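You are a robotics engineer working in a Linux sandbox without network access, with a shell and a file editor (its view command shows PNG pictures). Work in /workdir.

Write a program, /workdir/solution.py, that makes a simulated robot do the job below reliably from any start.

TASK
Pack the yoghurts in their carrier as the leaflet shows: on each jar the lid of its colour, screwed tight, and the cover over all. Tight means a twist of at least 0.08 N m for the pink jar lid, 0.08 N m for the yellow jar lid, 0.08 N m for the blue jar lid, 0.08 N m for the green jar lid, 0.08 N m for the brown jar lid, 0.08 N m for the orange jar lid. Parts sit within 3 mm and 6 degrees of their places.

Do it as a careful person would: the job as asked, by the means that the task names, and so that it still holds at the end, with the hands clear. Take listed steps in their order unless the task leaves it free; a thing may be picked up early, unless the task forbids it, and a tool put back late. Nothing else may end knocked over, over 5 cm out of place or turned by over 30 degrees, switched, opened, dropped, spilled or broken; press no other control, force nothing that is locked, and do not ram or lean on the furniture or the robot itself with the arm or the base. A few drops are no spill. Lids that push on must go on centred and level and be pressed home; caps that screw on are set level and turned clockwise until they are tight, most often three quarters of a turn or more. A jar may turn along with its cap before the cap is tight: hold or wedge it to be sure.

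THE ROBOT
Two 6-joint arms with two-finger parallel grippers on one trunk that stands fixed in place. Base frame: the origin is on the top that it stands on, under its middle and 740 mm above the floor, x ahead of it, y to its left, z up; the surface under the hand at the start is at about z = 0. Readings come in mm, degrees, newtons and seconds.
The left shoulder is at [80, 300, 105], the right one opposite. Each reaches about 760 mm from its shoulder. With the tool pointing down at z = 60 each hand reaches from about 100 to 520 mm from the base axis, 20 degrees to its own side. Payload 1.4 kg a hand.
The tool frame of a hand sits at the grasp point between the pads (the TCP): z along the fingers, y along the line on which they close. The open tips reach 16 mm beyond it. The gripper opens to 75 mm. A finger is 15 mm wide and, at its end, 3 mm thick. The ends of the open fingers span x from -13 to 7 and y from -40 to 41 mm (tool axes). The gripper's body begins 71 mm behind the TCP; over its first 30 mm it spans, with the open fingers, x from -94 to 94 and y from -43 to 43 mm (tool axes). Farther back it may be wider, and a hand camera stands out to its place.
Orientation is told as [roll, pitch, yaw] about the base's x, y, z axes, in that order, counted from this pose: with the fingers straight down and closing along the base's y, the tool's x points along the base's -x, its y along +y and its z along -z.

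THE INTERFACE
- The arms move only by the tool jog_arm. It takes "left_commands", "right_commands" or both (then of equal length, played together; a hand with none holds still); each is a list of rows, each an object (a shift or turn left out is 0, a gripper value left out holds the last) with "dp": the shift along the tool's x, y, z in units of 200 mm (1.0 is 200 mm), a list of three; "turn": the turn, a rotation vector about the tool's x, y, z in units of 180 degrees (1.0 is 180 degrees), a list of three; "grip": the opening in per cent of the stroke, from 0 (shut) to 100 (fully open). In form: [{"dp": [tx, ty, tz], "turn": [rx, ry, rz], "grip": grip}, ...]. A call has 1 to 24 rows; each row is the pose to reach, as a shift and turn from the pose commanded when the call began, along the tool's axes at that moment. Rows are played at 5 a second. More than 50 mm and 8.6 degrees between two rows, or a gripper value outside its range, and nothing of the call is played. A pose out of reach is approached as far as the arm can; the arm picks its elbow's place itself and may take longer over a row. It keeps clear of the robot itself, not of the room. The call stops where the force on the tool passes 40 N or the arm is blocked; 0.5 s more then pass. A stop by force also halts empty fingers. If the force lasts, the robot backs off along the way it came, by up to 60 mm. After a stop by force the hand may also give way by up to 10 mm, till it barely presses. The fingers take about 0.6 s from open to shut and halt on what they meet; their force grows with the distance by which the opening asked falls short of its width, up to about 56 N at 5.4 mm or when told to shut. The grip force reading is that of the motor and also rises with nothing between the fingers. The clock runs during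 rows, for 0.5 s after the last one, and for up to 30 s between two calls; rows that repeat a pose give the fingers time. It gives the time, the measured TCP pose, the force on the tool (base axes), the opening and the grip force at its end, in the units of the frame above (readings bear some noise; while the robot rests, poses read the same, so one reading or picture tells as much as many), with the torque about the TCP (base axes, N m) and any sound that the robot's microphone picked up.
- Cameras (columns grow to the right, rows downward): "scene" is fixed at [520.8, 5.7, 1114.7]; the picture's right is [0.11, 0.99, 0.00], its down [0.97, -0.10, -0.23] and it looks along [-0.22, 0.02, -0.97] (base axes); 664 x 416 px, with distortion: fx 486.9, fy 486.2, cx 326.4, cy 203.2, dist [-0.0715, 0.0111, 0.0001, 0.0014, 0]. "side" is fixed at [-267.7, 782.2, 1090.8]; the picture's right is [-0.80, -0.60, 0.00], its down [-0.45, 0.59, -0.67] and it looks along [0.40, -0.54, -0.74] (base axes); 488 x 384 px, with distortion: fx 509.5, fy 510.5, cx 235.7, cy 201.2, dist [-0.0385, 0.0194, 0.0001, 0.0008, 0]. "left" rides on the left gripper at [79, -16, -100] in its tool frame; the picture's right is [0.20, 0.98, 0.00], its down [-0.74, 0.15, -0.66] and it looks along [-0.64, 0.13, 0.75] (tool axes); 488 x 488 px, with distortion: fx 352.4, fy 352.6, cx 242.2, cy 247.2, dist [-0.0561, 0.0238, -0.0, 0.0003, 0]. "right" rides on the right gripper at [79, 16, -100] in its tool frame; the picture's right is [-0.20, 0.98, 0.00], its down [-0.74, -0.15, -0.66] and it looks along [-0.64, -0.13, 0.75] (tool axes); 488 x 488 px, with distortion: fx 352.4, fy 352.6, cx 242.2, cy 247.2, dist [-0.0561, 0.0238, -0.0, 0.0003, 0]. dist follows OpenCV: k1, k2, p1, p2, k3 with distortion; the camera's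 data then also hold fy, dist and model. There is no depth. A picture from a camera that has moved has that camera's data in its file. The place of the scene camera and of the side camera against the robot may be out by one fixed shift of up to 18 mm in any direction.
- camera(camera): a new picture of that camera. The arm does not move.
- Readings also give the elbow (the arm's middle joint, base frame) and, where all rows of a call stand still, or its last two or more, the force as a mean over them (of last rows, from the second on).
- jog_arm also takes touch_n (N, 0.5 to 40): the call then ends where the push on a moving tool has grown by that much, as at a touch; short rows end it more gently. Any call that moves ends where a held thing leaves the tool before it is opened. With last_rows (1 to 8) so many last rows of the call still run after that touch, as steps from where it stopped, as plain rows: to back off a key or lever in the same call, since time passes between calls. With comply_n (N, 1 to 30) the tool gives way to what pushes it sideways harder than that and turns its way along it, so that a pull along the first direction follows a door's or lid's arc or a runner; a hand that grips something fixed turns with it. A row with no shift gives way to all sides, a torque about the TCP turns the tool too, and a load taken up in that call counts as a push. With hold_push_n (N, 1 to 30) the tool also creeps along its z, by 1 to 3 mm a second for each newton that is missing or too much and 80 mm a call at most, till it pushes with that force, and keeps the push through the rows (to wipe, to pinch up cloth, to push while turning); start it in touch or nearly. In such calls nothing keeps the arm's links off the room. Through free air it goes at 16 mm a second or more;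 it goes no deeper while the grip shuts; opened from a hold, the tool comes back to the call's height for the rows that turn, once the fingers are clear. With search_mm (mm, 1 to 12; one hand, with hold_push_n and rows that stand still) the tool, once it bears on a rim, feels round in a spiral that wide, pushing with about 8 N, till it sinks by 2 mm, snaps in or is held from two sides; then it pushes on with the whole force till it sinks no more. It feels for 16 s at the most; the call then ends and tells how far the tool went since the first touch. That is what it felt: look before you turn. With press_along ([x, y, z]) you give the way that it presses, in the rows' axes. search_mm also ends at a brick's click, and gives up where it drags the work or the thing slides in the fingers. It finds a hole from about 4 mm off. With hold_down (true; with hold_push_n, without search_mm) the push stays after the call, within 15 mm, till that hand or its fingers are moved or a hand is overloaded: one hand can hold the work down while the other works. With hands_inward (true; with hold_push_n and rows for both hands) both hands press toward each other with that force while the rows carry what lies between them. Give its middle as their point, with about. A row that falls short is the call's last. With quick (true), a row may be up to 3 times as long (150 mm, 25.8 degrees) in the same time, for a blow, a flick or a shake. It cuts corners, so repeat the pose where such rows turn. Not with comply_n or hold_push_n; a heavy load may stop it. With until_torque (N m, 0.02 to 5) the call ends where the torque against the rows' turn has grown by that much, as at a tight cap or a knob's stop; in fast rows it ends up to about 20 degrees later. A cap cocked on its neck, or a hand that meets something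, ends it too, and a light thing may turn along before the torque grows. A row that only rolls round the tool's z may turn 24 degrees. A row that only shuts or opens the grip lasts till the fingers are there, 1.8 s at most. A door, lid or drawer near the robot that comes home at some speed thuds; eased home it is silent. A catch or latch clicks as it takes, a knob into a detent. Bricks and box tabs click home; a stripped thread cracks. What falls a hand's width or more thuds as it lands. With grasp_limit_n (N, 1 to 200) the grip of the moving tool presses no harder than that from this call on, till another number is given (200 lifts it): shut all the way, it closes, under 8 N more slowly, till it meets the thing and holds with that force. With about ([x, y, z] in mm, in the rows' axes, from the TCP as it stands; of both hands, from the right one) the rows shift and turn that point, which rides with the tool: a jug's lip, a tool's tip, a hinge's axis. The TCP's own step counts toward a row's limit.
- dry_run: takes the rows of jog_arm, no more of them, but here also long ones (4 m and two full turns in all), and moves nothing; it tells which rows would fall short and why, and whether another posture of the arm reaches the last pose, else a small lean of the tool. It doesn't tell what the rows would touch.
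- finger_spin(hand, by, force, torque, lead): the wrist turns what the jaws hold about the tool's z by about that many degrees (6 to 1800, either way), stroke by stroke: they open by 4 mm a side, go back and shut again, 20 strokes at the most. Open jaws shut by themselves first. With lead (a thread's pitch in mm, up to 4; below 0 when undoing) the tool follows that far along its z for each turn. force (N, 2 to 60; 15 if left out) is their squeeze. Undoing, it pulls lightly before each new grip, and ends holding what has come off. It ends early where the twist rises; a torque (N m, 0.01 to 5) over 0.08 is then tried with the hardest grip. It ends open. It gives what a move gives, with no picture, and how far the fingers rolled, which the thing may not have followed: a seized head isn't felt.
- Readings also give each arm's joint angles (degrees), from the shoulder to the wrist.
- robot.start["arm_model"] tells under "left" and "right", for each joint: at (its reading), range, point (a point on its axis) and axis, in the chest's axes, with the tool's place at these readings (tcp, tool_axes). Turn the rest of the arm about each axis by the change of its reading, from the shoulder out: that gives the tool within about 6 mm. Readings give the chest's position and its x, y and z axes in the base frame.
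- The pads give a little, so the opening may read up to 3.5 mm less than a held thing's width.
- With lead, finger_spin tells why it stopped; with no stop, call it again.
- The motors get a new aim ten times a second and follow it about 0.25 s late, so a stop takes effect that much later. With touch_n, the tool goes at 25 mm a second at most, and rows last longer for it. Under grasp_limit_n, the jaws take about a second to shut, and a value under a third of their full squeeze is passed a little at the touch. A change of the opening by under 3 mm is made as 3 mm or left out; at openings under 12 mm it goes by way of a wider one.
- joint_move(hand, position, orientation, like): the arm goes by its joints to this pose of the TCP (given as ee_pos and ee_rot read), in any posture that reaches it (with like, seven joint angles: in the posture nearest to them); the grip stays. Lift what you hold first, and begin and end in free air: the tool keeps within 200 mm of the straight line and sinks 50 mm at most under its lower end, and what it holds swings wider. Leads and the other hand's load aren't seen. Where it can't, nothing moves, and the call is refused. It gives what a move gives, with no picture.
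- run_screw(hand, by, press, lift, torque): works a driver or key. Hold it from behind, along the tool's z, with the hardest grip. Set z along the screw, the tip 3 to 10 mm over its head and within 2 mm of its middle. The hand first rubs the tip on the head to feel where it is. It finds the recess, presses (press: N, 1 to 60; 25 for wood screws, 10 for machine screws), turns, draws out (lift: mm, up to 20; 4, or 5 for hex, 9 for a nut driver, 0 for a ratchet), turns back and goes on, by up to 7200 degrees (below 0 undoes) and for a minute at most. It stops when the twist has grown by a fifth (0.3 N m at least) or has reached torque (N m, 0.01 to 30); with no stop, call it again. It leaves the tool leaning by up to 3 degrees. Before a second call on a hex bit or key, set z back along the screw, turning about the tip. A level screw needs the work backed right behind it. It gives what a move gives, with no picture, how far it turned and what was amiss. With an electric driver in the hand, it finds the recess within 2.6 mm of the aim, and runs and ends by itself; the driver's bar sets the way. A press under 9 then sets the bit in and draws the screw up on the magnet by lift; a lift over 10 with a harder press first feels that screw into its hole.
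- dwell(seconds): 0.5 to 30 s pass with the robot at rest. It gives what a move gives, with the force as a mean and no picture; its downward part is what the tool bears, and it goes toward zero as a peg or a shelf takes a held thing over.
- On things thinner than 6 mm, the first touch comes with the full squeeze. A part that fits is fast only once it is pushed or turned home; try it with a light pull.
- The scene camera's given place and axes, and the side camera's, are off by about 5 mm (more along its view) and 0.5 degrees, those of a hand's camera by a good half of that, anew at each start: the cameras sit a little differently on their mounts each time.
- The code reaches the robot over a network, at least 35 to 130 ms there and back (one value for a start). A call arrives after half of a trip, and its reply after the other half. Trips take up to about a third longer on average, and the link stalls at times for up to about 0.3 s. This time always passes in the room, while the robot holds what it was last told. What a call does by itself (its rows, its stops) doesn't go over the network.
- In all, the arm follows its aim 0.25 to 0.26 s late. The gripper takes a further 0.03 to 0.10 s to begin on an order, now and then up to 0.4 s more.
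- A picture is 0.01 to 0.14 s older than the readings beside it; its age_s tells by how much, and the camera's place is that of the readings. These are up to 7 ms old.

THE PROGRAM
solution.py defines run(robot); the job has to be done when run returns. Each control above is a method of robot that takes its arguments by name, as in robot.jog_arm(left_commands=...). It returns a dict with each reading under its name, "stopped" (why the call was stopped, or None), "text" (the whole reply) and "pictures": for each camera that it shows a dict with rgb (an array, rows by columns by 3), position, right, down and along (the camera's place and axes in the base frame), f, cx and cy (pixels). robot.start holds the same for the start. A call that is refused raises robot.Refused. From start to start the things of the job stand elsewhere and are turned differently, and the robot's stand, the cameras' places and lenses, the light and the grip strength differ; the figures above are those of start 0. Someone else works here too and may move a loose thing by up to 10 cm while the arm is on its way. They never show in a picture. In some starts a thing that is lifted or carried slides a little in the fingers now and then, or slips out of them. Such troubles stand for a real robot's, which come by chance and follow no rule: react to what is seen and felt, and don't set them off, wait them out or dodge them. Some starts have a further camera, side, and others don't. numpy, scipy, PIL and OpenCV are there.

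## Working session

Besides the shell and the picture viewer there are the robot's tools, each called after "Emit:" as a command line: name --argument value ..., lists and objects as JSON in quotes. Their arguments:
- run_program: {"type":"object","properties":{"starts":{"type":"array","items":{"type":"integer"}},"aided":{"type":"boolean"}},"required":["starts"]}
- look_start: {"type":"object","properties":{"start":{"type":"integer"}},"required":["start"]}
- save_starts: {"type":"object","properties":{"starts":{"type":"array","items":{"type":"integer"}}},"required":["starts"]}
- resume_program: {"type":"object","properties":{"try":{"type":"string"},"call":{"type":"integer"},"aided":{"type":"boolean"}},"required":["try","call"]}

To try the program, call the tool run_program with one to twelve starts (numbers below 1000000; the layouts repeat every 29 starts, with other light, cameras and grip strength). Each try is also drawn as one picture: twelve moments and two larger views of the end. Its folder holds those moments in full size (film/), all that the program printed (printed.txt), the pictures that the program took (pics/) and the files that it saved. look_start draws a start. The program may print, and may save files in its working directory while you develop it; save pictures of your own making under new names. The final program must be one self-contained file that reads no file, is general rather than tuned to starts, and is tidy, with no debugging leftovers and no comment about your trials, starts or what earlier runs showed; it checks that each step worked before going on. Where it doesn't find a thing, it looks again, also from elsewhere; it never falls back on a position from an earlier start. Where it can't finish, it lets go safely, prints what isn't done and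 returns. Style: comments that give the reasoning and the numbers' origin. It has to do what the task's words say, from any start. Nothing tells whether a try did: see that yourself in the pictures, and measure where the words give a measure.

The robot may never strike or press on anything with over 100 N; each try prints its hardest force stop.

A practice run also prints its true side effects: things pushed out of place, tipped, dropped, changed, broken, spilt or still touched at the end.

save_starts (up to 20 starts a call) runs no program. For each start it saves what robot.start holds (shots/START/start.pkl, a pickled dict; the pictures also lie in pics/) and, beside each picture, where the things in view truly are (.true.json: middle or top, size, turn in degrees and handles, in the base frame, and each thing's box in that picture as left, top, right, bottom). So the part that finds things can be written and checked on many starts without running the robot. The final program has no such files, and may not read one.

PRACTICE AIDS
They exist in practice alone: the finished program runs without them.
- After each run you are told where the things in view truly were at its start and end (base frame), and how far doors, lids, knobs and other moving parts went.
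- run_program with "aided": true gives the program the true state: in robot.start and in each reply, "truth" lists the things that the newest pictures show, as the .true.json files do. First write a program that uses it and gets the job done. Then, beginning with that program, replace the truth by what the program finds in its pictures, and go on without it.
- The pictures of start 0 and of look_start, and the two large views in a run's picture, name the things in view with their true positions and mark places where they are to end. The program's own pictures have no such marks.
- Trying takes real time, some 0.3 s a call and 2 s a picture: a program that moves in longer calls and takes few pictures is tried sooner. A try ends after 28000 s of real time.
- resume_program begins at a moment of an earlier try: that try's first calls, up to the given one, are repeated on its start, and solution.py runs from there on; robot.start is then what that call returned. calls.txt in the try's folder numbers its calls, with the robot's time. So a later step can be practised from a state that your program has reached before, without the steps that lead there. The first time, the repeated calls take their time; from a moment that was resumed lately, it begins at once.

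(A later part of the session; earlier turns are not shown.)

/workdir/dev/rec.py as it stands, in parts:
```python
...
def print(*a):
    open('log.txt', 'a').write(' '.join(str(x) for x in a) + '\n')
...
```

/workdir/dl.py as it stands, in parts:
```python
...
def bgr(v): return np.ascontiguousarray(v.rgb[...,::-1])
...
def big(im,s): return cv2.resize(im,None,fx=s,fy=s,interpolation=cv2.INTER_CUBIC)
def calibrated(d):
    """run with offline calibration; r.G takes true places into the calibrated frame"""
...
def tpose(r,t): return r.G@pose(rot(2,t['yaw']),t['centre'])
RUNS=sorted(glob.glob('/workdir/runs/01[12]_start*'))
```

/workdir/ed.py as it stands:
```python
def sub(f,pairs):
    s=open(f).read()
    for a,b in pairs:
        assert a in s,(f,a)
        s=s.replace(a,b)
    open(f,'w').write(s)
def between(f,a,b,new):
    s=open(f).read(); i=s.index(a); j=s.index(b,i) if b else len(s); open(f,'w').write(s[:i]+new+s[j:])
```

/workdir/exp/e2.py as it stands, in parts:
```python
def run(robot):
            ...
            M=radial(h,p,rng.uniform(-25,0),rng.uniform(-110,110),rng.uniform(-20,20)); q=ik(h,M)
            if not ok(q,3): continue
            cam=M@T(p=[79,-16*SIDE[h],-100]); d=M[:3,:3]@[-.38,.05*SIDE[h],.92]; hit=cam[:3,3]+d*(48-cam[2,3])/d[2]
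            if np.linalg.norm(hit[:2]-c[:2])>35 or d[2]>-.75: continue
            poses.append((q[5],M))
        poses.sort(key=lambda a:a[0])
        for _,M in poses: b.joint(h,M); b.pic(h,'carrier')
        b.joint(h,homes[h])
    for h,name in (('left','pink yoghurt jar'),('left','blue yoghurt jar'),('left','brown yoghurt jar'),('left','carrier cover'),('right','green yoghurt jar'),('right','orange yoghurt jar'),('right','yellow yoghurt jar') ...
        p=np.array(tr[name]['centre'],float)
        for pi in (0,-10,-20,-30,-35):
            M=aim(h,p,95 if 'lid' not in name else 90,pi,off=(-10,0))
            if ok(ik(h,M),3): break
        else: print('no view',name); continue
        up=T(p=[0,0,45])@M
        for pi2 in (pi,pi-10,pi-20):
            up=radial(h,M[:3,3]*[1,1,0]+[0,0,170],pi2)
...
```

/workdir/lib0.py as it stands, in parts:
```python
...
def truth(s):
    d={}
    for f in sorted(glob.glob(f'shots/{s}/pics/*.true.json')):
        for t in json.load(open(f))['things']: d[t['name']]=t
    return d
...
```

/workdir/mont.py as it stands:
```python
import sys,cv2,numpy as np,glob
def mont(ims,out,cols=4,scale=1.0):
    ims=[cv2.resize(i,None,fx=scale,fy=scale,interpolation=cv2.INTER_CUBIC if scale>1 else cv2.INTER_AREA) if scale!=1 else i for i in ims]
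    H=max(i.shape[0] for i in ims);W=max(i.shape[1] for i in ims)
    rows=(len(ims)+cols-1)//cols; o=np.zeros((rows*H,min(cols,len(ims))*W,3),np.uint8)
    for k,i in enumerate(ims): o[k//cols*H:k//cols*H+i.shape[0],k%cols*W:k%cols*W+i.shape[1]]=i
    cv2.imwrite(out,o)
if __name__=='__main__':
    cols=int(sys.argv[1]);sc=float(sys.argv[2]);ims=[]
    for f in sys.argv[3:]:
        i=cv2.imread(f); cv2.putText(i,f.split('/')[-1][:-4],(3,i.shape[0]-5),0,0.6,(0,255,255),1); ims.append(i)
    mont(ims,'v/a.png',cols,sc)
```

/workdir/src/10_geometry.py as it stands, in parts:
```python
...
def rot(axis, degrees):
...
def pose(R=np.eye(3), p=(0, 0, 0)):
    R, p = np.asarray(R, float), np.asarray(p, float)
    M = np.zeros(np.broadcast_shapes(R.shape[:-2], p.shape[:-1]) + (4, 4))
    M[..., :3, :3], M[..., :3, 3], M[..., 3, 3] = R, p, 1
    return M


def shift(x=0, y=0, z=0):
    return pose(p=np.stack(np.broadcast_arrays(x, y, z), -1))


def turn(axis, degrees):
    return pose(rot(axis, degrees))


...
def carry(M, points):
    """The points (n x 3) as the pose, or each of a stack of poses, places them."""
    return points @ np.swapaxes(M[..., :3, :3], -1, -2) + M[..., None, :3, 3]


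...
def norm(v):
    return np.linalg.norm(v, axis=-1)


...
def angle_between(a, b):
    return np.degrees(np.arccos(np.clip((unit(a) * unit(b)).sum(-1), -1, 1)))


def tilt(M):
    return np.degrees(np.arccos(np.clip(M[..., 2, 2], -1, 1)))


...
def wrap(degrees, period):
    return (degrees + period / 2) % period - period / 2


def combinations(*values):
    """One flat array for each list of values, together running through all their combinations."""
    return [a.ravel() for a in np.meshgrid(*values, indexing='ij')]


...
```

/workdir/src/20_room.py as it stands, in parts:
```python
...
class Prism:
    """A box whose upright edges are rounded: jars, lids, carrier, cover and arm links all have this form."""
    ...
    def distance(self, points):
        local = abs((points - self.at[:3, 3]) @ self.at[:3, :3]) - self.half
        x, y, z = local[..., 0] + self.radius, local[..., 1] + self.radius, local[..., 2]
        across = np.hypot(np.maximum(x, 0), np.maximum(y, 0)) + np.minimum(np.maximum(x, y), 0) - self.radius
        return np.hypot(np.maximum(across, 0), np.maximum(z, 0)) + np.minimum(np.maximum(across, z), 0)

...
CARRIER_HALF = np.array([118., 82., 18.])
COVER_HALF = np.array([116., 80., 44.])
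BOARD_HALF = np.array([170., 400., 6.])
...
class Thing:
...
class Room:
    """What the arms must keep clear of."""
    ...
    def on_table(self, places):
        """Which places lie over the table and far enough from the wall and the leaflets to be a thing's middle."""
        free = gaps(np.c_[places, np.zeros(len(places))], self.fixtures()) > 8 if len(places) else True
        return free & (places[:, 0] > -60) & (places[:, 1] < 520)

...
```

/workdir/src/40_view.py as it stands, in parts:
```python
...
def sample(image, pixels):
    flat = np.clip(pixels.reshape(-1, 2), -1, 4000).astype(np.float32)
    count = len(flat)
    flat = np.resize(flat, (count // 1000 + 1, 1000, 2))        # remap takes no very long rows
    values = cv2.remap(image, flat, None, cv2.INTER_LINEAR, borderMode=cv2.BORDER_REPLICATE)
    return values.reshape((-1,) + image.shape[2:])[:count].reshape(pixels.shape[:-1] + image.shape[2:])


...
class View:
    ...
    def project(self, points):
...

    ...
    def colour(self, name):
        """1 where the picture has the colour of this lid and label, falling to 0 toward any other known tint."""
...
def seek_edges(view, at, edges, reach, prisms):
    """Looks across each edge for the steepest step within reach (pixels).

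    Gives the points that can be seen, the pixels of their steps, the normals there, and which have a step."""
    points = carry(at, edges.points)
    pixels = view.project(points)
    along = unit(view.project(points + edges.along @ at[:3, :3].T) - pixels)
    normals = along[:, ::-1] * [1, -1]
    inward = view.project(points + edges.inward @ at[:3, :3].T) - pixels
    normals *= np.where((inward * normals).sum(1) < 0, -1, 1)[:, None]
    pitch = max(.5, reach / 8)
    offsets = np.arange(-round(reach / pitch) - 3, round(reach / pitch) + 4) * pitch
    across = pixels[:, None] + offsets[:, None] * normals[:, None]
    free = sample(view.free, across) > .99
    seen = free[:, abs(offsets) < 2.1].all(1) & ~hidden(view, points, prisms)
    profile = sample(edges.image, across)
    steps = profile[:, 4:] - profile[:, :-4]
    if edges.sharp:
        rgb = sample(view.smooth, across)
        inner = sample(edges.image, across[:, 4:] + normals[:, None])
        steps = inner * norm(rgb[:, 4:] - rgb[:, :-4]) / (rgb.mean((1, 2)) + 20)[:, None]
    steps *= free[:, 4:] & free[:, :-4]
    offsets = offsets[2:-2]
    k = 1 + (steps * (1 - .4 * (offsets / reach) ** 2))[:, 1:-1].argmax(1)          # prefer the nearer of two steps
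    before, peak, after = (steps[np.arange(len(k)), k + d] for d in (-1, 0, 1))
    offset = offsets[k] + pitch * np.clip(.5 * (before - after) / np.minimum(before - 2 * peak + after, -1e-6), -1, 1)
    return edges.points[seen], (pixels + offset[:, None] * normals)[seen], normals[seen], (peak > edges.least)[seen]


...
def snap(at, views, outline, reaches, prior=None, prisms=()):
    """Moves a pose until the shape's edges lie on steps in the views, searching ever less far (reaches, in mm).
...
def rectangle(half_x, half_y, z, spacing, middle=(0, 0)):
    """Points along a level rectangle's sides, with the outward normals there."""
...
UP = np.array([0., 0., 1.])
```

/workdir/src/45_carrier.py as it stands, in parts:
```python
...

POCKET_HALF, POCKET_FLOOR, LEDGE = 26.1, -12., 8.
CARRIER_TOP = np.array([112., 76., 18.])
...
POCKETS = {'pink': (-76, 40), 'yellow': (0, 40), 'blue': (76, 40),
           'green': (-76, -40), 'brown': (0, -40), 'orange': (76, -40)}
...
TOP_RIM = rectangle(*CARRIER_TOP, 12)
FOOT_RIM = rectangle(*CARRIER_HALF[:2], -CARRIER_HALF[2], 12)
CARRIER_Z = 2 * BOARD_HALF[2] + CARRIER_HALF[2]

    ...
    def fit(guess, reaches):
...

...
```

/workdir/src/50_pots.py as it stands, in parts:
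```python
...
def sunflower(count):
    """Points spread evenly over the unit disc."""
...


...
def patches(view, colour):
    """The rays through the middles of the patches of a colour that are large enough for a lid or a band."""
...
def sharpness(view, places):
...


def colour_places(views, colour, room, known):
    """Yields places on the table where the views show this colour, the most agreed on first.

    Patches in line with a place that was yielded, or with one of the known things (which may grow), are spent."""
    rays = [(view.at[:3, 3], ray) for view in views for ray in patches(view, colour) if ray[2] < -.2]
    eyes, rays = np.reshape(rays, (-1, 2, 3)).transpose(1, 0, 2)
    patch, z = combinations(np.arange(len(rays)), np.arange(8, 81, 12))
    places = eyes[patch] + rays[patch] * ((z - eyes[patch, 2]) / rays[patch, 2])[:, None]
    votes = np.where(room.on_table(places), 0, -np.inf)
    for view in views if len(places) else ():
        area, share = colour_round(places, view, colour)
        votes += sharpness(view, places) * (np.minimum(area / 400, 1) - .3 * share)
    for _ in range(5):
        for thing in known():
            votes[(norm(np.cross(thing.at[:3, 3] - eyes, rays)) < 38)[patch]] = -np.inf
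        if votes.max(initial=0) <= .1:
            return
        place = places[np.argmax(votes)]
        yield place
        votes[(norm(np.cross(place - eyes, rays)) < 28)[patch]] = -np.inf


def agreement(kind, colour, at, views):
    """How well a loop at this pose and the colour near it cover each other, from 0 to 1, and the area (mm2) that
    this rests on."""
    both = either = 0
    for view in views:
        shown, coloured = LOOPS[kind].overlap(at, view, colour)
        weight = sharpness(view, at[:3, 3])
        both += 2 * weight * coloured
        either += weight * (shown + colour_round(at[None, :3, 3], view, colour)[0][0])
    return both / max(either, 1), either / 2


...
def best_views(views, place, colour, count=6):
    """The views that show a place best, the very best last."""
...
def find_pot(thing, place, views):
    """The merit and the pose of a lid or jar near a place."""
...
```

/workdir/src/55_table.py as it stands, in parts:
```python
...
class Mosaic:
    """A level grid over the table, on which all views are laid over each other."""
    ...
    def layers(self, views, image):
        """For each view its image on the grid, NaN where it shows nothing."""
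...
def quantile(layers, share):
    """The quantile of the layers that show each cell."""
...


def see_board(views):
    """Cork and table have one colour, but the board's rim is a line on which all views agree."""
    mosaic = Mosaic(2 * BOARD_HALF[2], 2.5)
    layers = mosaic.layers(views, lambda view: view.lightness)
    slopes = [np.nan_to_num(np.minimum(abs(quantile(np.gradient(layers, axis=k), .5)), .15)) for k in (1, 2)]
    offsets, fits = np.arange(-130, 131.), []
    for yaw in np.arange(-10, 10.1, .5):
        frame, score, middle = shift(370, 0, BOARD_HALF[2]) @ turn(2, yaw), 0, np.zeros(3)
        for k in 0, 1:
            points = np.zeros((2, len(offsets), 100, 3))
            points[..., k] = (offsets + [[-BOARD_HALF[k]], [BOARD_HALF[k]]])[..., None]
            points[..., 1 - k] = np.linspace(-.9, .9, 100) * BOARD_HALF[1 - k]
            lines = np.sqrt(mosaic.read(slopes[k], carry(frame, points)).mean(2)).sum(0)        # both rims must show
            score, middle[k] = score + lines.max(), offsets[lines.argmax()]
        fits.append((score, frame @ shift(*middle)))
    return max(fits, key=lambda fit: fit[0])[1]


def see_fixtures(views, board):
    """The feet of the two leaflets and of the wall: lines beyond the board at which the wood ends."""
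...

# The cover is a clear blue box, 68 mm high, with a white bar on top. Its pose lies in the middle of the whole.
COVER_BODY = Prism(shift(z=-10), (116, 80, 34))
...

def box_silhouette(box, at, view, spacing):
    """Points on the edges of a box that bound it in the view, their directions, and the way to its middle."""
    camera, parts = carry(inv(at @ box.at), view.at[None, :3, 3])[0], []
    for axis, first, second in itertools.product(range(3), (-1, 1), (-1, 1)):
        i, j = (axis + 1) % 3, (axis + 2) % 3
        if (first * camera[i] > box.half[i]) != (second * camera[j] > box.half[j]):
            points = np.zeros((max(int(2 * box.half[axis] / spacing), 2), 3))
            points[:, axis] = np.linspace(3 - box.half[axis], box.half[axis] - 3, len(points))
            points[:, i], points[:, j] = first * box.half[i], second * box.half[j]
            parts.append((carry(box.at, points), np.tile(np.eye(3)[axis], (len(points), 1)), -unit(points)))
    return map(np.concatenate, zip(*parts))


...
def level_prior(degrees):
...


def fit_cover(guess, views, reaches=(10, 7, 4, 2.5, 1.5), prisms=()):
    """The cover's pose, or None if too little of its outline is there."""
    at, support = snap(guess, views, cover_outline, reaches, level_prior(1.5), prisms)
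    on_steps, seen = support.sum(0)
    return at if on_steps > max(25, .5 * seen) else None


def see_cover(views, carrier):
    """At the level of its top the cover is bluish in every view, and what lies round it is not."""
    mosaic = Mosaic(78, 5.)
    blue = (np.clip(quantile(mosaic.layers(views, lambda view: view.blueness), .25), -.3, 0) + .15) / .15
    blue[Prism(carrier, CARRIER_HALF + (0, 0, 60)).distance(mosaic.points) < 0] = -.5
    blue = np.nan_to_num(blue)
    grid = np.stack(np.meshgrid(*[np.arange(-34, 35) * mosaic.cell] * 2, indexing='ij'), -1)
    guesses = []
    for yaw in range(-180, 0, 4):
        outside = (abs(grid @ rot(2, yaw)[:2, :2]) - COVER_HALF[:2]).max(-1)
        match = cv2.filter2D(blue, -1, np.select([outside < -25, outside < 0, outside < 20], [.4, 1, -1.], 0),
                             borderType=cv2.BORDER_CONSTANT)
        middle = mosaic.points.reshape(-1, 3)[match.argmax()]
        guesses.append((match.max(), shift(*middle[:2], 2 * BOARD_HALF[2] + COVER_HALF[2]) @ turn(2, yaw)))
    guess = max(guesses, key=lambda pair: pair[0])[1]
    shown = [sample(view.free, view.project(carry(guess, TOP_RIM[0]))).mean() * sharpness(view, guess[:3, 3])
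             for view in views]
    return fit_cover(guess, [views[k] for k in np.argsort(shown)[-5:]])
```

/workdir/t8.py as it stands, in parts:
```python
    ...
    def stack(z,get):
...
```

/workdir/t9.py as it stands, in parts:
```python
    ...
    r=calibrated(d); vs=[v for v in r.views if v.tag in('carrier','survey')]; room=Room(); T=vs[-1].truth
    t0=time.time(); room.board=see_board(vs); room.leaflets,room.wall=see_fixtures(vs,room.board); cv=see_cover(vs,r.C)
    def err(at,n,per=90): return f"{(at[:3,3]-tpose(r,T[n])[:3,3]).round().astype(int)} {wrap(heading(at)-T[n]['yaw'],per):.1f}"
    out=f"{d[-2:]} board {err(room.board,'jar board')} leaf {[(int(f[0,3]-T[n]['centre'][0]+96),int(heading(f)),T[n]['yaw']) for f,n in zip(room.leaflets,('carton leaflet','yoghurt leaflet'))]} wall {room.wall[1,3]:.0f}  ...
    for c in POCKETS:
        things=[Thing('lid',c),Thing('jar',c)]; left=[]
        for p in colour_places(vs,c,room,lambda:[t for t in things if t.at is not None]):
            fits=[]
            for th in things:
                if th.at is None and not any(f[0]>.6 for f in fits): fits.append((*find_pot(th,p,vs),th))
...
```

View /workdir/v/a.png

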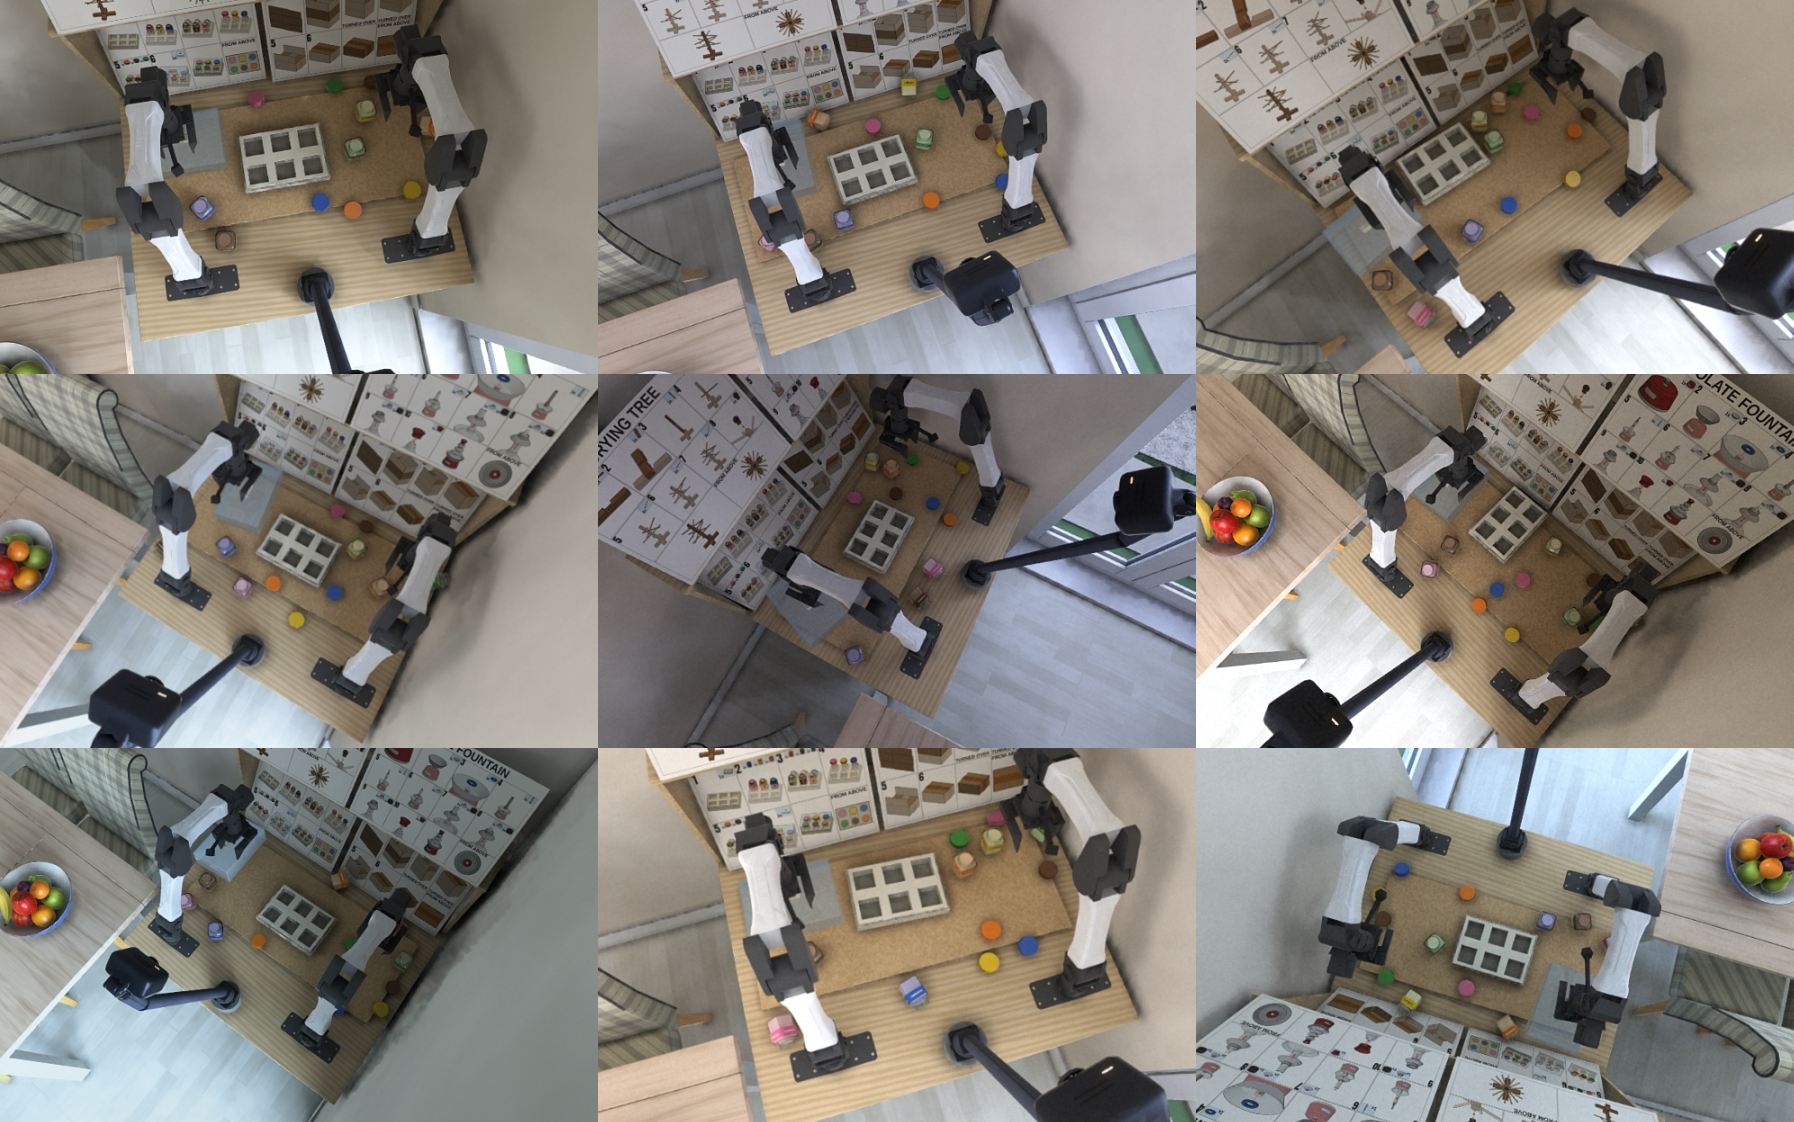

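```bash
cd /workdir && python3 - <<'E'
from ed import *
sub('src/45_carrier.py',[("26.1, -12., 8.","26.1, -12., 10."),("FOOT_RIM = rectangle(*CARRIER_HALF[:2], -CARRIER_HALF[2], 12)\n","")])
between('src/50_pots.py','def colour_places','def agreement','''def colour_places(views, colour, room, known):
    """Yields places on the table where the views show this colour, the most agreed on first.

    Each patch is put at the height at which most other views have a patch too. That weeds out the leaflets'
    pictures. Patches in line with a yielded place, or with one of the known things (which may grow), are spent."""
    found = [(k, ray) for k, view in enumerate(views) for ray in patches(view, colour) if ray[2] < -.2]
    if not found:
        return
    owner, rays = (np.array(part) for part in zip(*found))
    eyes, z = np.array([views[k].at[:3, 3] for k in owner]), np.arange(10., 200, 10)
    places = eyes[:, None] + rays[:, None] * ((z - eyes[:, 2:]) / rays[:, 2:])[..., None]
    votes = np.tile(-abs(z - 35) / 400, (len(rays), 1))
    for k, view in enumerate(views):
        off_ray = norm(np.cross(places[:, :, None] - view.at[:3, 3], rays[owner == k])).min(-1, initial=1e3)
        hit = np.exp(-.5 * (off_ray / 14) ** 2)
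        votes += sharpness(view, places[:, 3:4]) * (hit - .3 * (1 - hit) * sample(view.free, view.project(places)))
    places, votes = places[np.arange(len(rays)), votes.argmax(1)], votes.max(1)
    votes[~room.on_table(places) | (places[:, 2] > 115)] = 0
    for _ in range(5):
        for thing in known():
            votes[norm(np.cross(thing.at[:3, 3] - eyes, rays)) < 38] = 0
        if votes.max() <= .1:
            return
        place = places[np.argmax(votes)]
        yield place
        votes[norm(np.cross(place - eyes, rays)) < 28] = 0


''')
sub('src/40_view.py',[("steps = inner * norm(rgb","steps = (.15 + .85 * inner) * norm(rgb")])
sub('src/55_table.py',[("""    slopes = [np.nan_to_num(np.minimum(abs(quantile(np.gradient(layers, axis=k), .5)), .15)) for k in (1, 2)]
""","""    wood = (quantile(mosaic.layers(views, lambda view: view.blueness), .5) < -.2).astype(np.uint8)
    wood = cv2.erode(wood, np.ones((5, 5)))     # the leaflets' feet are such lines too, but white on one side
    slopes = [wood * np.nan_to_num(np.minimum(abs(quantile(np.gradient(layers, axis=k), .5)), .15)) for k in (1, 2)]
""")])
between('src/55_table.py','# The cover is a clear','def box_silhouette','''# The cover is a clear blue box, 66 mm high, with a white bar on top. Its pose lies in the middle of the whole.
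COVER_BODY = Prism(shift(z=-11), (115.8, 79.8, 33))
COVER_BAR = Prism(shift(z=34), (29.6, 8.2, 10))


''')
between('src/55_table.py','def fit_cover',None,'''def fit_cover(guess, views, reaches=(10, 7, 4, 2.5, 1.5), prisms=()):
    """The share of the cover's outline that is there, and its pose."""
    at, support = snap(guess, views, cover_outline, reaches, level_prior(1.5), prisms)
    on_steps, seen = support.sum(0)
    return on_steps / (seen + 15), at


def see_cover(views, room, carrier):
    """At the level of its top the cover is bluish in every view, and what lies round it is not."""
    mosaic = Mosaic(78, 5.)
    blue = (np.clip(quantile(mosaic.layers(views, lambda view: view.blueness), .25), -.3, 0) + .15) / .15
    blue[Prism(carrier, CARRIER_HALF + (0, 0, 60)).distance(mosaic.points) < 0] = -.5
    below = mosaic.points.reshape(-1, 3) * (1, 1, 0)
    blue[Prism(room.board, BOARD_HALF + (40, 30, 20)).distance(below).reshape(blue.shape) > 0] = 0      # floor, wall
    blue = np.nan_to_num(blue)
    grid = np.stack(np.meshgrid(*[np.arange(-34, 35) * mosaic.cell] * 2, indexing='ij'), -1)
    guesses = []
    for yaw in range(-180, 0, 4):
        outside = (abs(grid @ rot(2, yaw)[:2, :2]) - COVER_HALF[:2]).max(-1)
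        match = cv2.filter2D(blue, -1, np.select([outside < -25, outside < 0, outside < 20], [.4, 1, -1.], 0),
                             borderType=cv2.BORDER_CONSTANT)
        guesses.append((match.max(), yaw, below[match.argmax()]))
    fits, tried = [], []
    for _, yaw, middle in sorted(guesses, key=lambda guess: -guess[0]):
        if len(tried) < 8 and all(abs(wrap(yaw - other, 180)) > 10 for other in tried):
            tried.append(yaw)
            guess = shift(*middle[:2], 2 * BOARD_HALF[2] + COVER_HALF[2]) @ turn(2, yaw)
            shown = [sample(view.free, view.project(carry(guess, TOP_RIM[0]))).mean() * sharpness(view, middle)
                     for view in views]
            fits.append(fit_cover(guess, [views[k] for k in np.argsort(shown)[-5:]], (16, 10, 7, 4, 2.5, 1.5)))
    return max(fits, key=lambda fit: fit[0])
''')
sub('t9.py',[("cv=see_cover(vs,r.C)","cw,cv=see_cover(vs,room,r.C)"),("if cv is not None else None}","} {cw:.2f}"),("        for p in colour_places(vs,c,room,lambda:[t for t in things if t.at is not None]):\n","        for p in colour_places(vs,c,room,lambda:[t for t in things if t.at is not None]):\n            if all(t.at is not None for t in things): break\n")])
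E
(python3 t9.py 0 6 > o1.txt 2>&1 &  python3 t9.py 6 11 > o2.txt 2>&1; wait); cat o1.txt o2.txt
```

```text
15 board [-1 -1  0] -0.5 leaf [(0, 0, -90.0), (-1, -3, -93.0)] wall -436 0 cover [ 0  1 -1] 0.1 0.87 3s
   pink jar err [-3.  6. 13.] 83/90
   pink left [([631.0, 128.0, 70.0], 0.0)]
   yellow left [([630.0, 99.0, 70.0], 0.0), ([639.0, 200.0, 80.0], 0.0)]
   blue jar missed [160.0, 139.0, 38.0]
   blue left [([629.0, 70.0, 70.0], 0.0), ([172.0, 145.0, 30.0], 0.28), ([627.0, 163.0, 80.0], 0.0)]
   green left [([610.0, 124.0, 50.0], 0.0)]
   orange left [([602.0, 71.0, 50.0], 0.0)] 12s
19 board [ 2 -3  0] -1.0 leaf [(-4, 0, -90.0), (-4, 0, -90.0)] wall -432 0 cover [ 0  2 -4] -0.5 0.88 2s
   pink jar err [-7. -9.  7.] 90/90
   pink left [([632.0, 131.0, 70.0], 0.0)]
   yellow left [([632.0, 102.0, 70.0], 0.0)]
   blue left [([633.0, 72.0, 70.0], 0.0)] 13s
23 board [-1 -2  0] 0.0 leaf [(-6, 1, -90.0), (-6, 0, -90.0)] wall -481 1 cover [ 2  1 -3] 0.3 0.87 3s
   pink jar err [ 1.  0. -0.] 8/0
   yellow left [([586.0, 48.0, 70.0], 0.0)]
   blue jar err [ 4. -5.  8.] 4/0
   green jar err [ 1. -5. -8.] 21/17 10s
11 board [-1 -1  0] 0.0 leaf [(1, -1, -90.0), (-1, 1, -90.0)] wall -439 0 cover [-4  1 -4] 0.1 0.86 3s
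   pink jar err [0. 1. 0.] 8/0
   green left [([619.0, 111.0, 50.0], 0.0)]
   orange left [([623.0, 64.0, 50.0], 0.0)] 13s
13 board [ 0 -2  0] -0.5 leaf [(0, 0, -90.0), (-2, 1, -90.0)] wall -436 0 cover [-15   5  -2] -0.9 0.47 3s
   blue jar missed [238.0, 423.0, 50.0]
   blue left [([218.0, 436.0, 30.0], 0.0), ([248.0, 420.0, 10.0], 0.0), ([642.0, 166.0, 80.0], 0.0)]
   green left [([631.0, 118.0, 50.0], 0.0)] 12s
14 board [-3 -2  0] 0.0 leaf [(-1, 0, -90.0), (-3, 1, -90.0)] wall -436 0 cover [-3  3 -2] 0.2 0.88 3s
   pink jar err [-45.   9.   1.] 5/0
   pink left [([645.0, 120.0, 70.0], 0.0)]
   blue jar err [-2.  1.  0.] 7/0
   green left [([618.0, 121.0, 50.0], 0.0)] 14s
17 board [-2 -1  0] 0.0 leaf [(-1, 0, -90.0), (-1, 0, -90.0)] wall -439 0 cover [1 2 0] -0.2 0.90 3s
   pink left [([643.0, 120.0, 70.0], 0.0)]
   blue jar missed [204.0, 411.0, 50.0]
   blue left [([643.0, 58.0, 70.0], 0.0), ([642.0, 166.0, 80.0], 0.0)]
   green left [([622.0, 118.0, 50.0], 0.0), ([640.0, 219.0, 70.0], 0.0)]
   orange left [([623.0, 62.0, 50.0], 0.0)] 15s
22 board [-2  8  0] -0.5 leaf [(2, -1, -90.0), (0, 0, -91.0)] wall -484 0 cover [ 0  4 -5] -0.0 0.90 3s
   yellow left [([480.0, -217.0, 60.0], 0.3)]
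   blue jar missed [157.0, 175.0, 38.0]
   blue left [([140.0, 164.0, 20.0], 0.17), ([165.0, 177.0, 20.0], 0.0), ([636.0, 20.0, 80.0], 0.0)]
   green left [([624.0, 77.0, 50.0], 0.0)] 16s
25 board [-2  2  0] 0.0 leaf [(-3, 0, -90.0), (-3, 0, -90.0)] wall -435 0 cover [-1  1 -4] -0.1 0.87 3s
   green left [([619.0, 119.0, 50.0], 0.0)] 12s
27 board [-1  0  0] 0.0 leaf [(-2, 0, -90.0), (-6, 1, -90.0)] wall -437 1 cover [ 0  0 -1] -0.0 0.35 3s
   blue left [([643.0, 62.0, 70.0], 0.0)]
   green left [([623.0, 121.0, 50.0], 0.0)] 14s
t9 board [ 3 -2  0] -1.0 leaf [(-1, -1, -90.0), (-3, 0, -90.0)] wall -437 0 cover [-1  0 -2] -0.0 0.90 3s
   blue jar missed [261.0, 162.0, 50.0]
   blue left [([641.0, 162.0, 80.0], 0.0), ([638.0, 57.0, 70.0], 0.0), ([255.0, 160.0, 30.0], 0.32)]
   green left [([624.0, 119.0, 50.0], 0.0), ([640.0, 221.0, 70.0], 0.0)]
   brown left [([633.0, 397.0, 70.0], 0.0)]
   orange left [([624.0, 63.0, 50.0], 0.0)] 15s
```

```bash
cd /workdir && python3 - <<'E'
from ed import *
sub('src/40_view.py',[("steps = (.15 + .85 * inner) * norm(rgb","steps = inner * norm(rgb")])
E
cat > t14.py <<'E'
from dl import *
ims=[]
for d,n in (('011_start15','blue yoghurt jar'),('012_start22','blue yoghurt jar'),('012_start9','blue yoghurt jar'),('012_start14','pink yoghurt jar')):
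    r=calibrated('/workdir/runs/'+d); vs=[v for v in r.views if v.tag in('carrier','survey')]; T=vs[-1].truth; c=n.split()[0]
    room=Room(); room.board=see_board(vs); room.leaflets,room.wall=see_fixtures(vs,room.board); print([f[:2,3] for f in room.leaflets],T['yoghurt leaflet'])
    p=tpose(r,T[n])[:3,3]; th=Thing('jar',c); w,at=find_pot(th,p,vs); print(d,w,at[:3,3]-p,tilt(at),[v.truth[n]['centre'] for v in vs[::4] if n in v.truth])
    ch=best_views(vs,p,c)
    for v in ([ch[0]]*6+ch)[-6:]:
        u=v.project(p[None])[0].astype(int); im=bgr(v); cm=cv2.cvtColor((v.colour(c)*255).astype(np.uint8),cv2.COLOR_GRAY2BGR)
        f=lambda im:cv2.getRectSubPix(im,(120,120),tuple(map(float,u)))
        ims.append(np.r_[big(f(im),2),f(cm).repeat(2,1)])
mont(ims,'v/a.png',6)
E
python3 t14.py
```

```text
[array([ 605.23, -194.03]), array([597.23, 245.97])] {'name': 'yoghurt leaflet', 'centre': [695.0, 249.0, 133.0], 'size': [420.0, 193.0, 265.0], 'yaw': -93.0, 'tilt': 0, 'foot_top_z': [0.0, 265.0]}
011_start15 0.2464026182581241 [-2.47 -0.31 -1.39] 5.320689842243954 [[160.0, 139.0, 38.0], [160.0, 139.0, 38.0], [160.0, 139.0, 38.0], [160.0, 139.0, 38.0], [160.0, 139.0, 38.0], [160.0, 139.0, 38.0]]
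[array([ 609.86, -236.  ]), array([601.86, 204.  ])] {'name': 'yoghurt leaflet', 'centre': [698.0, 198.0, 133.0], 'size': [420.0, 193.0, 265.0], 'yaw': -91.0, 'tilt': 0, 'foot_top_z': [0.0, 265.0]}Traceback (most recent call last):
  File "/workdir/t14.py", line 6, in <module>
    p=tpose(r,T[n])[:3,3]; th=Thing('jar',c); w,at=find_pot(th,p,vs); print(d,w,at[:3,3]-p,tilt(at),[v.truth[n]['centre'] for v in vs[::4] if n in v.truth])
                                                                                ~~^^^^^^
TypeError: 'NoneType' object is not subscriptable
```

View /workdir/v/a.png

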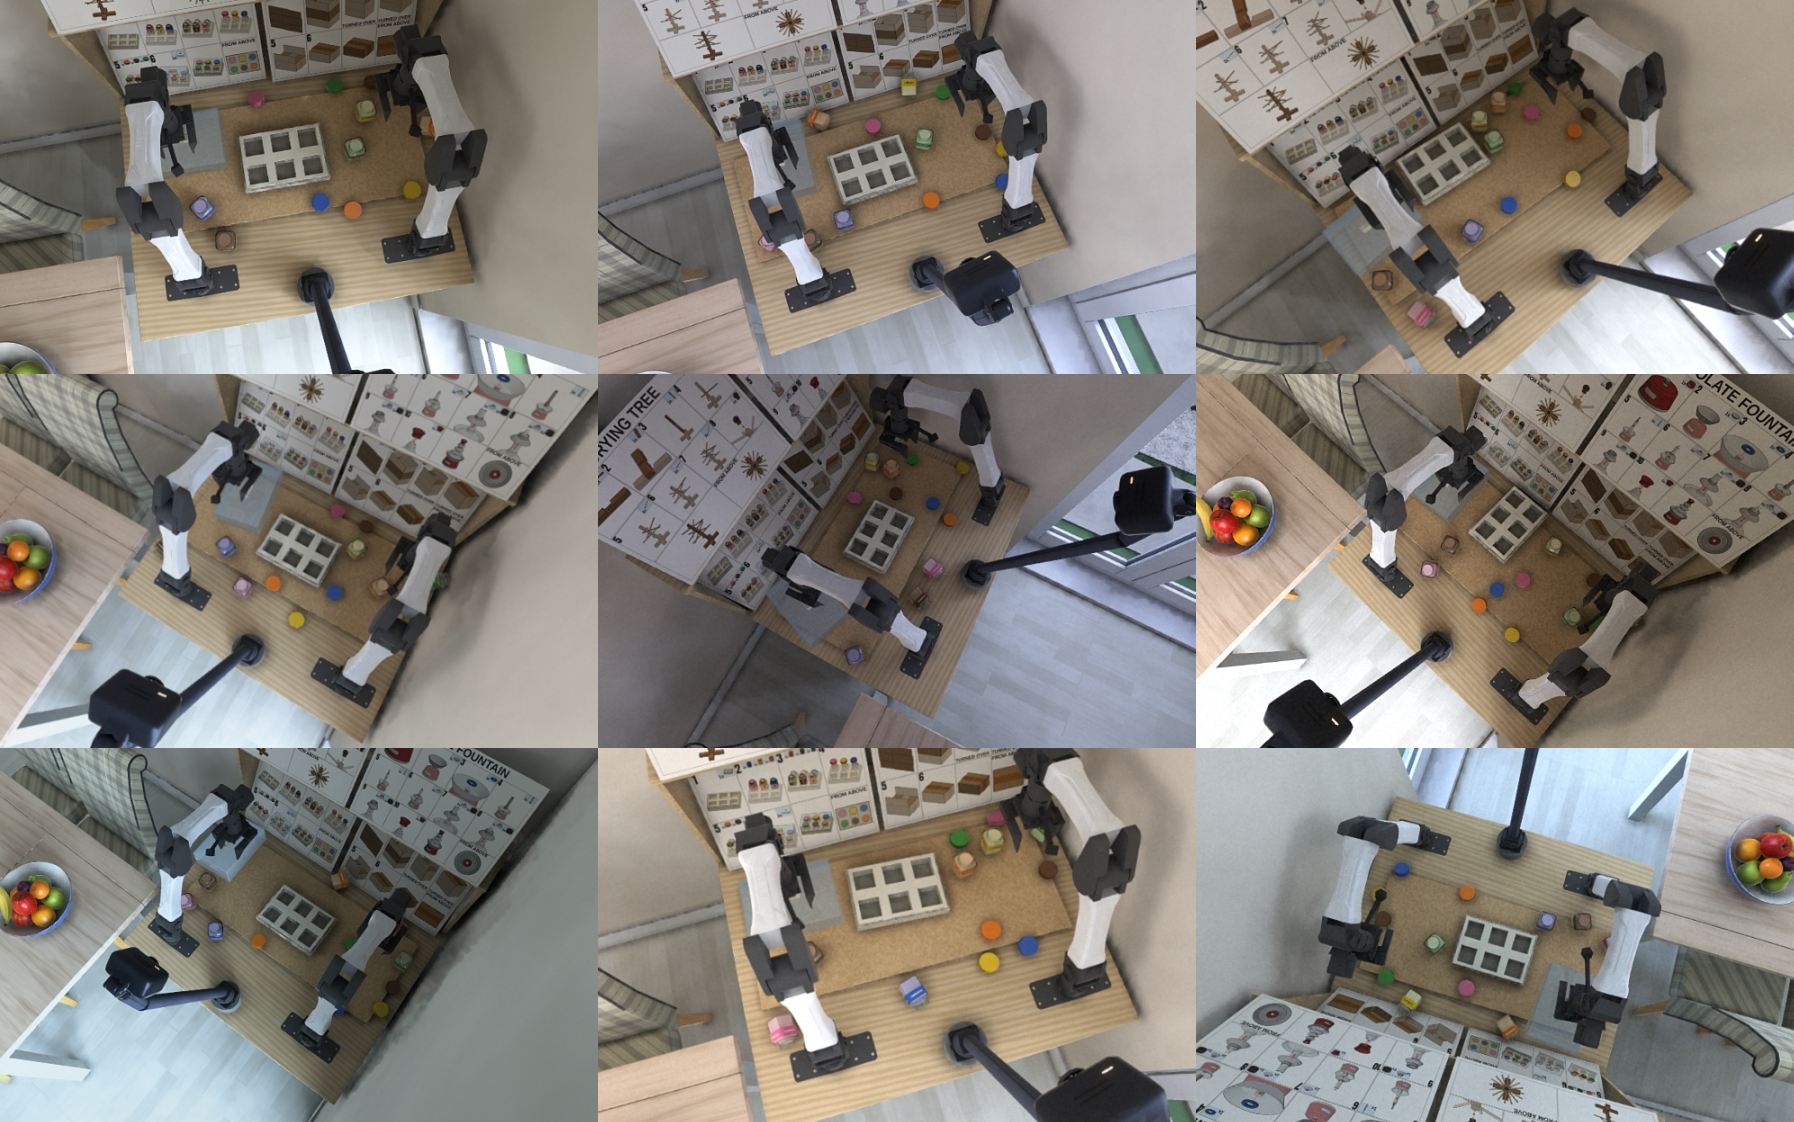

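```bash
cd /workdir && cat > t15.py <<'E'
from dl import *
for d in RUNS[:11:2]:
    r=calibrated(d); vs=[v for v in r.views if v.tag in('carrier','survey')]; T=vs[-1].truth
    board=see_board(vs); feet,wall=see_fixtures(vs,board); out=[]
    for f in feet:
        best=[]
        u,w=combinations(np.arange(-180,180,3.),np.arange(20,200,3.))
        for dx in range(-40,21,4):
            for a in range(14,44,2):
                P=carry(f@shift(dx)@turn(1,a),np.c_[0*u,u,w]); L=[]
                for v in vs:
                    px=v.project(P); ok=sample(v.free,px)>.9
                    if ok.sum()>300: x=sample(v.lightness,px); L.append(np.where(ok,x-np.median(x[ok]),np.nan))
                L=np.array(L); m=np.isfinite(L).sum(0)>1
                if m.sum()>100: best.append((np.nanmean(np.nanstd(L[:,m],0)),dx,a))
        out.append(np.round(min(best),3))
    print(d[-2:],out)
E
python3 t15.py 2>&1 | grep -v Warn; sed -i 's/print(d,w,at\[:3,3\]-p,tilt(at),.*$/print(d,w)/; s#v/a.png#v/b1.png#; s/; print(\[f.*$//' t14.py; python3 t14.py
```

```text
15 [array([ 0.15,  8.  , 28.  ]), array([ 0.08, -4.  , 32.  ])]
23 [array([ 0.13,  4.  , 30.  ]), array([ 0.09,  0.  , 32.  ])]
13 [array([ 0.11,  0.  , 30.  ]), array([ 0.09,  4.  , 28.  ])]
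17 [array([  0.11, -16.  ,  34.  ]), array([ 0.09, -4.  , 30.  ])]
25 [array([  0.11, -20.  ,  38.  ]), array([ 0.07,  0.  , 30.  ])]
t9 [array([ 0.12,  0.  , 26.  ]), array([ 0.08,  0.  , 30.  ])]
011_start15 0.2464026182581241
012_start22 0
012_start9 0.2842811295605632
012_start14 0.3190186024907154
```

View /workdir/v/b1.png

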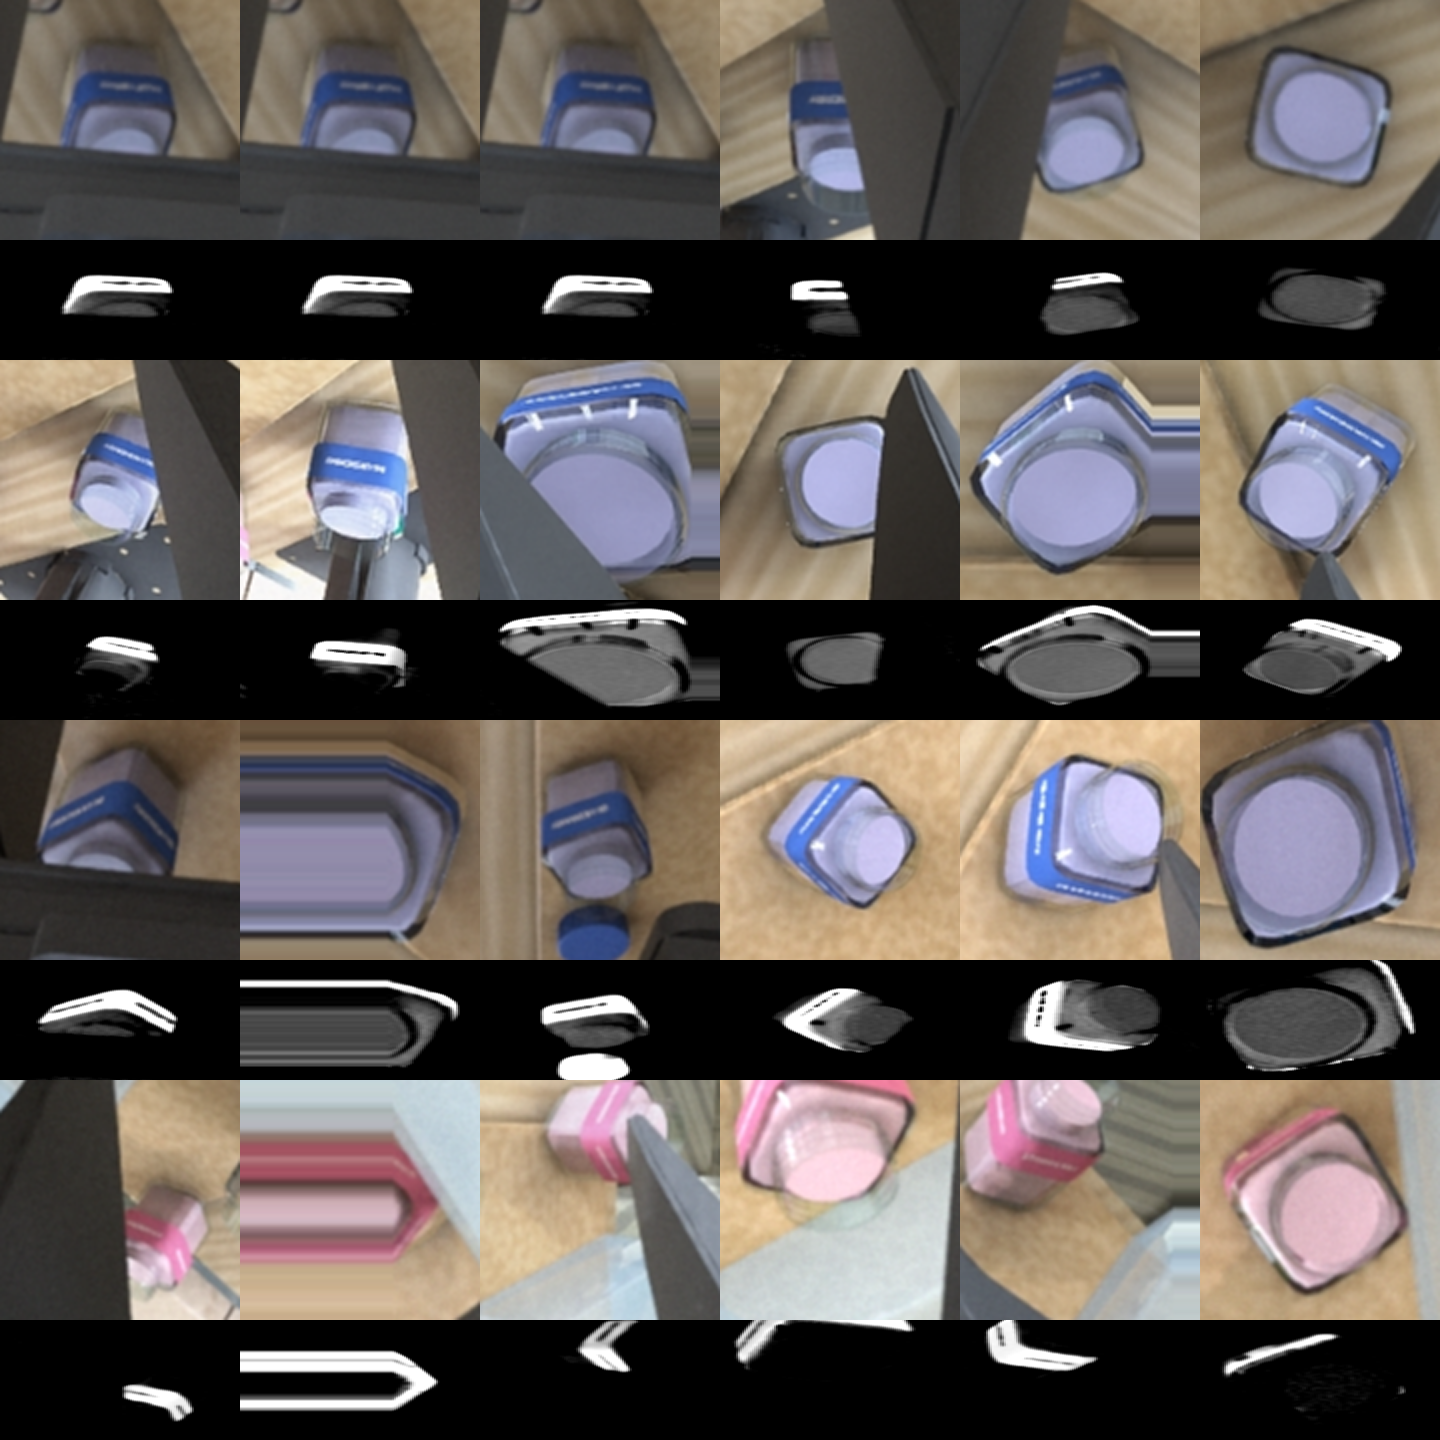

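```bash
cd /workdir && cat > t16.py <<'E'
from dl import *
res={}
for d in RUNS:
    r=calibrated(d)
    for c in POCKETS:
        L=[]
        for v in r.views:
            t=v.truth.get(c+' yoghurt jar')
            if not t or t['tilt']>2: continue
            P=carry(tpose(r,t),8*sunflower(12)+21*UP); px=v.project(P)
            if sample(v.free,px).min()>.9 and angle_between(v.at[:3,3]-P[0],UP)<35: L.append(np.median(sample(v.tint,px),0))
        if L: res.setdefault(c,[]).append(np.median(L,0))
        
for c in res: print(c,np.round(res[c],2).tolist())
E
python3 t16.py
```

```text
blue [[-0.019999999552965164, 0.28999999165534973], [0.009999999776482582, 0.25], [-0.009999999776482582, 0.17000000178813934], [0.0, 0.27000001072883606], [-0.009999999776482582, 0.2199999988079071], [0.0, 0.2800000011920929], [-0.019999999552965164, 0.3100000023841858], [-0.009999999776482582, 0.28999999165534973]]
green [[-0.05000000074505806, -0.18000000715255737], [-0.05999999865889549, -0.17000000178813934], [-0.03999999910593033, -0.18000000715255737], [-0.03999999910593033, -0.18000000715255737], [-0.05000000074505806, -0.17000000178813934], [-0.03999999910593033, -0.20000000298023224], [-0.05999999865889549, -0.15000000596046448]]
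brown [[0.17000000178813934, -0.07999999821186066], [0.2199999988079071, -0.12999999523162842], [0.20000000298023224, -0.12999999523162842], [0.17000000178813934, -0.10000000149011612], [0.1899999976158142, -0.12999999523162842], [0.20000000298023224, -0.11999999731779099]]
orange [[0.1599999964237213, -0.20999999344348907], [0.15000000596046448, -0.20999999344348907], [0.17000000178813934, -0.20999999344348907], [0.12999999523162842, -0.20000000298023224], [0.10999999940395355, -0.17000000178813934], [0.18000000715255737, -0.23999999463558197]]
pink [[0.03999999910593033, 0.07000000029802322], [0.17000000178813934, 0.14000000059604645], [0.1599999964237213, 0.14000000059604645]]
yellow [[0.029999999329447746, -0.2199999988079071], [0.03999999910593033, -0.2199999988079071], [0.029999999329447746, -0.20999999344348907], [0.019999999552965164, -0.20999999344348907], [0.019999999552965164, -0.20999999344348907], [0.05000000074505806, -0.25]]
```

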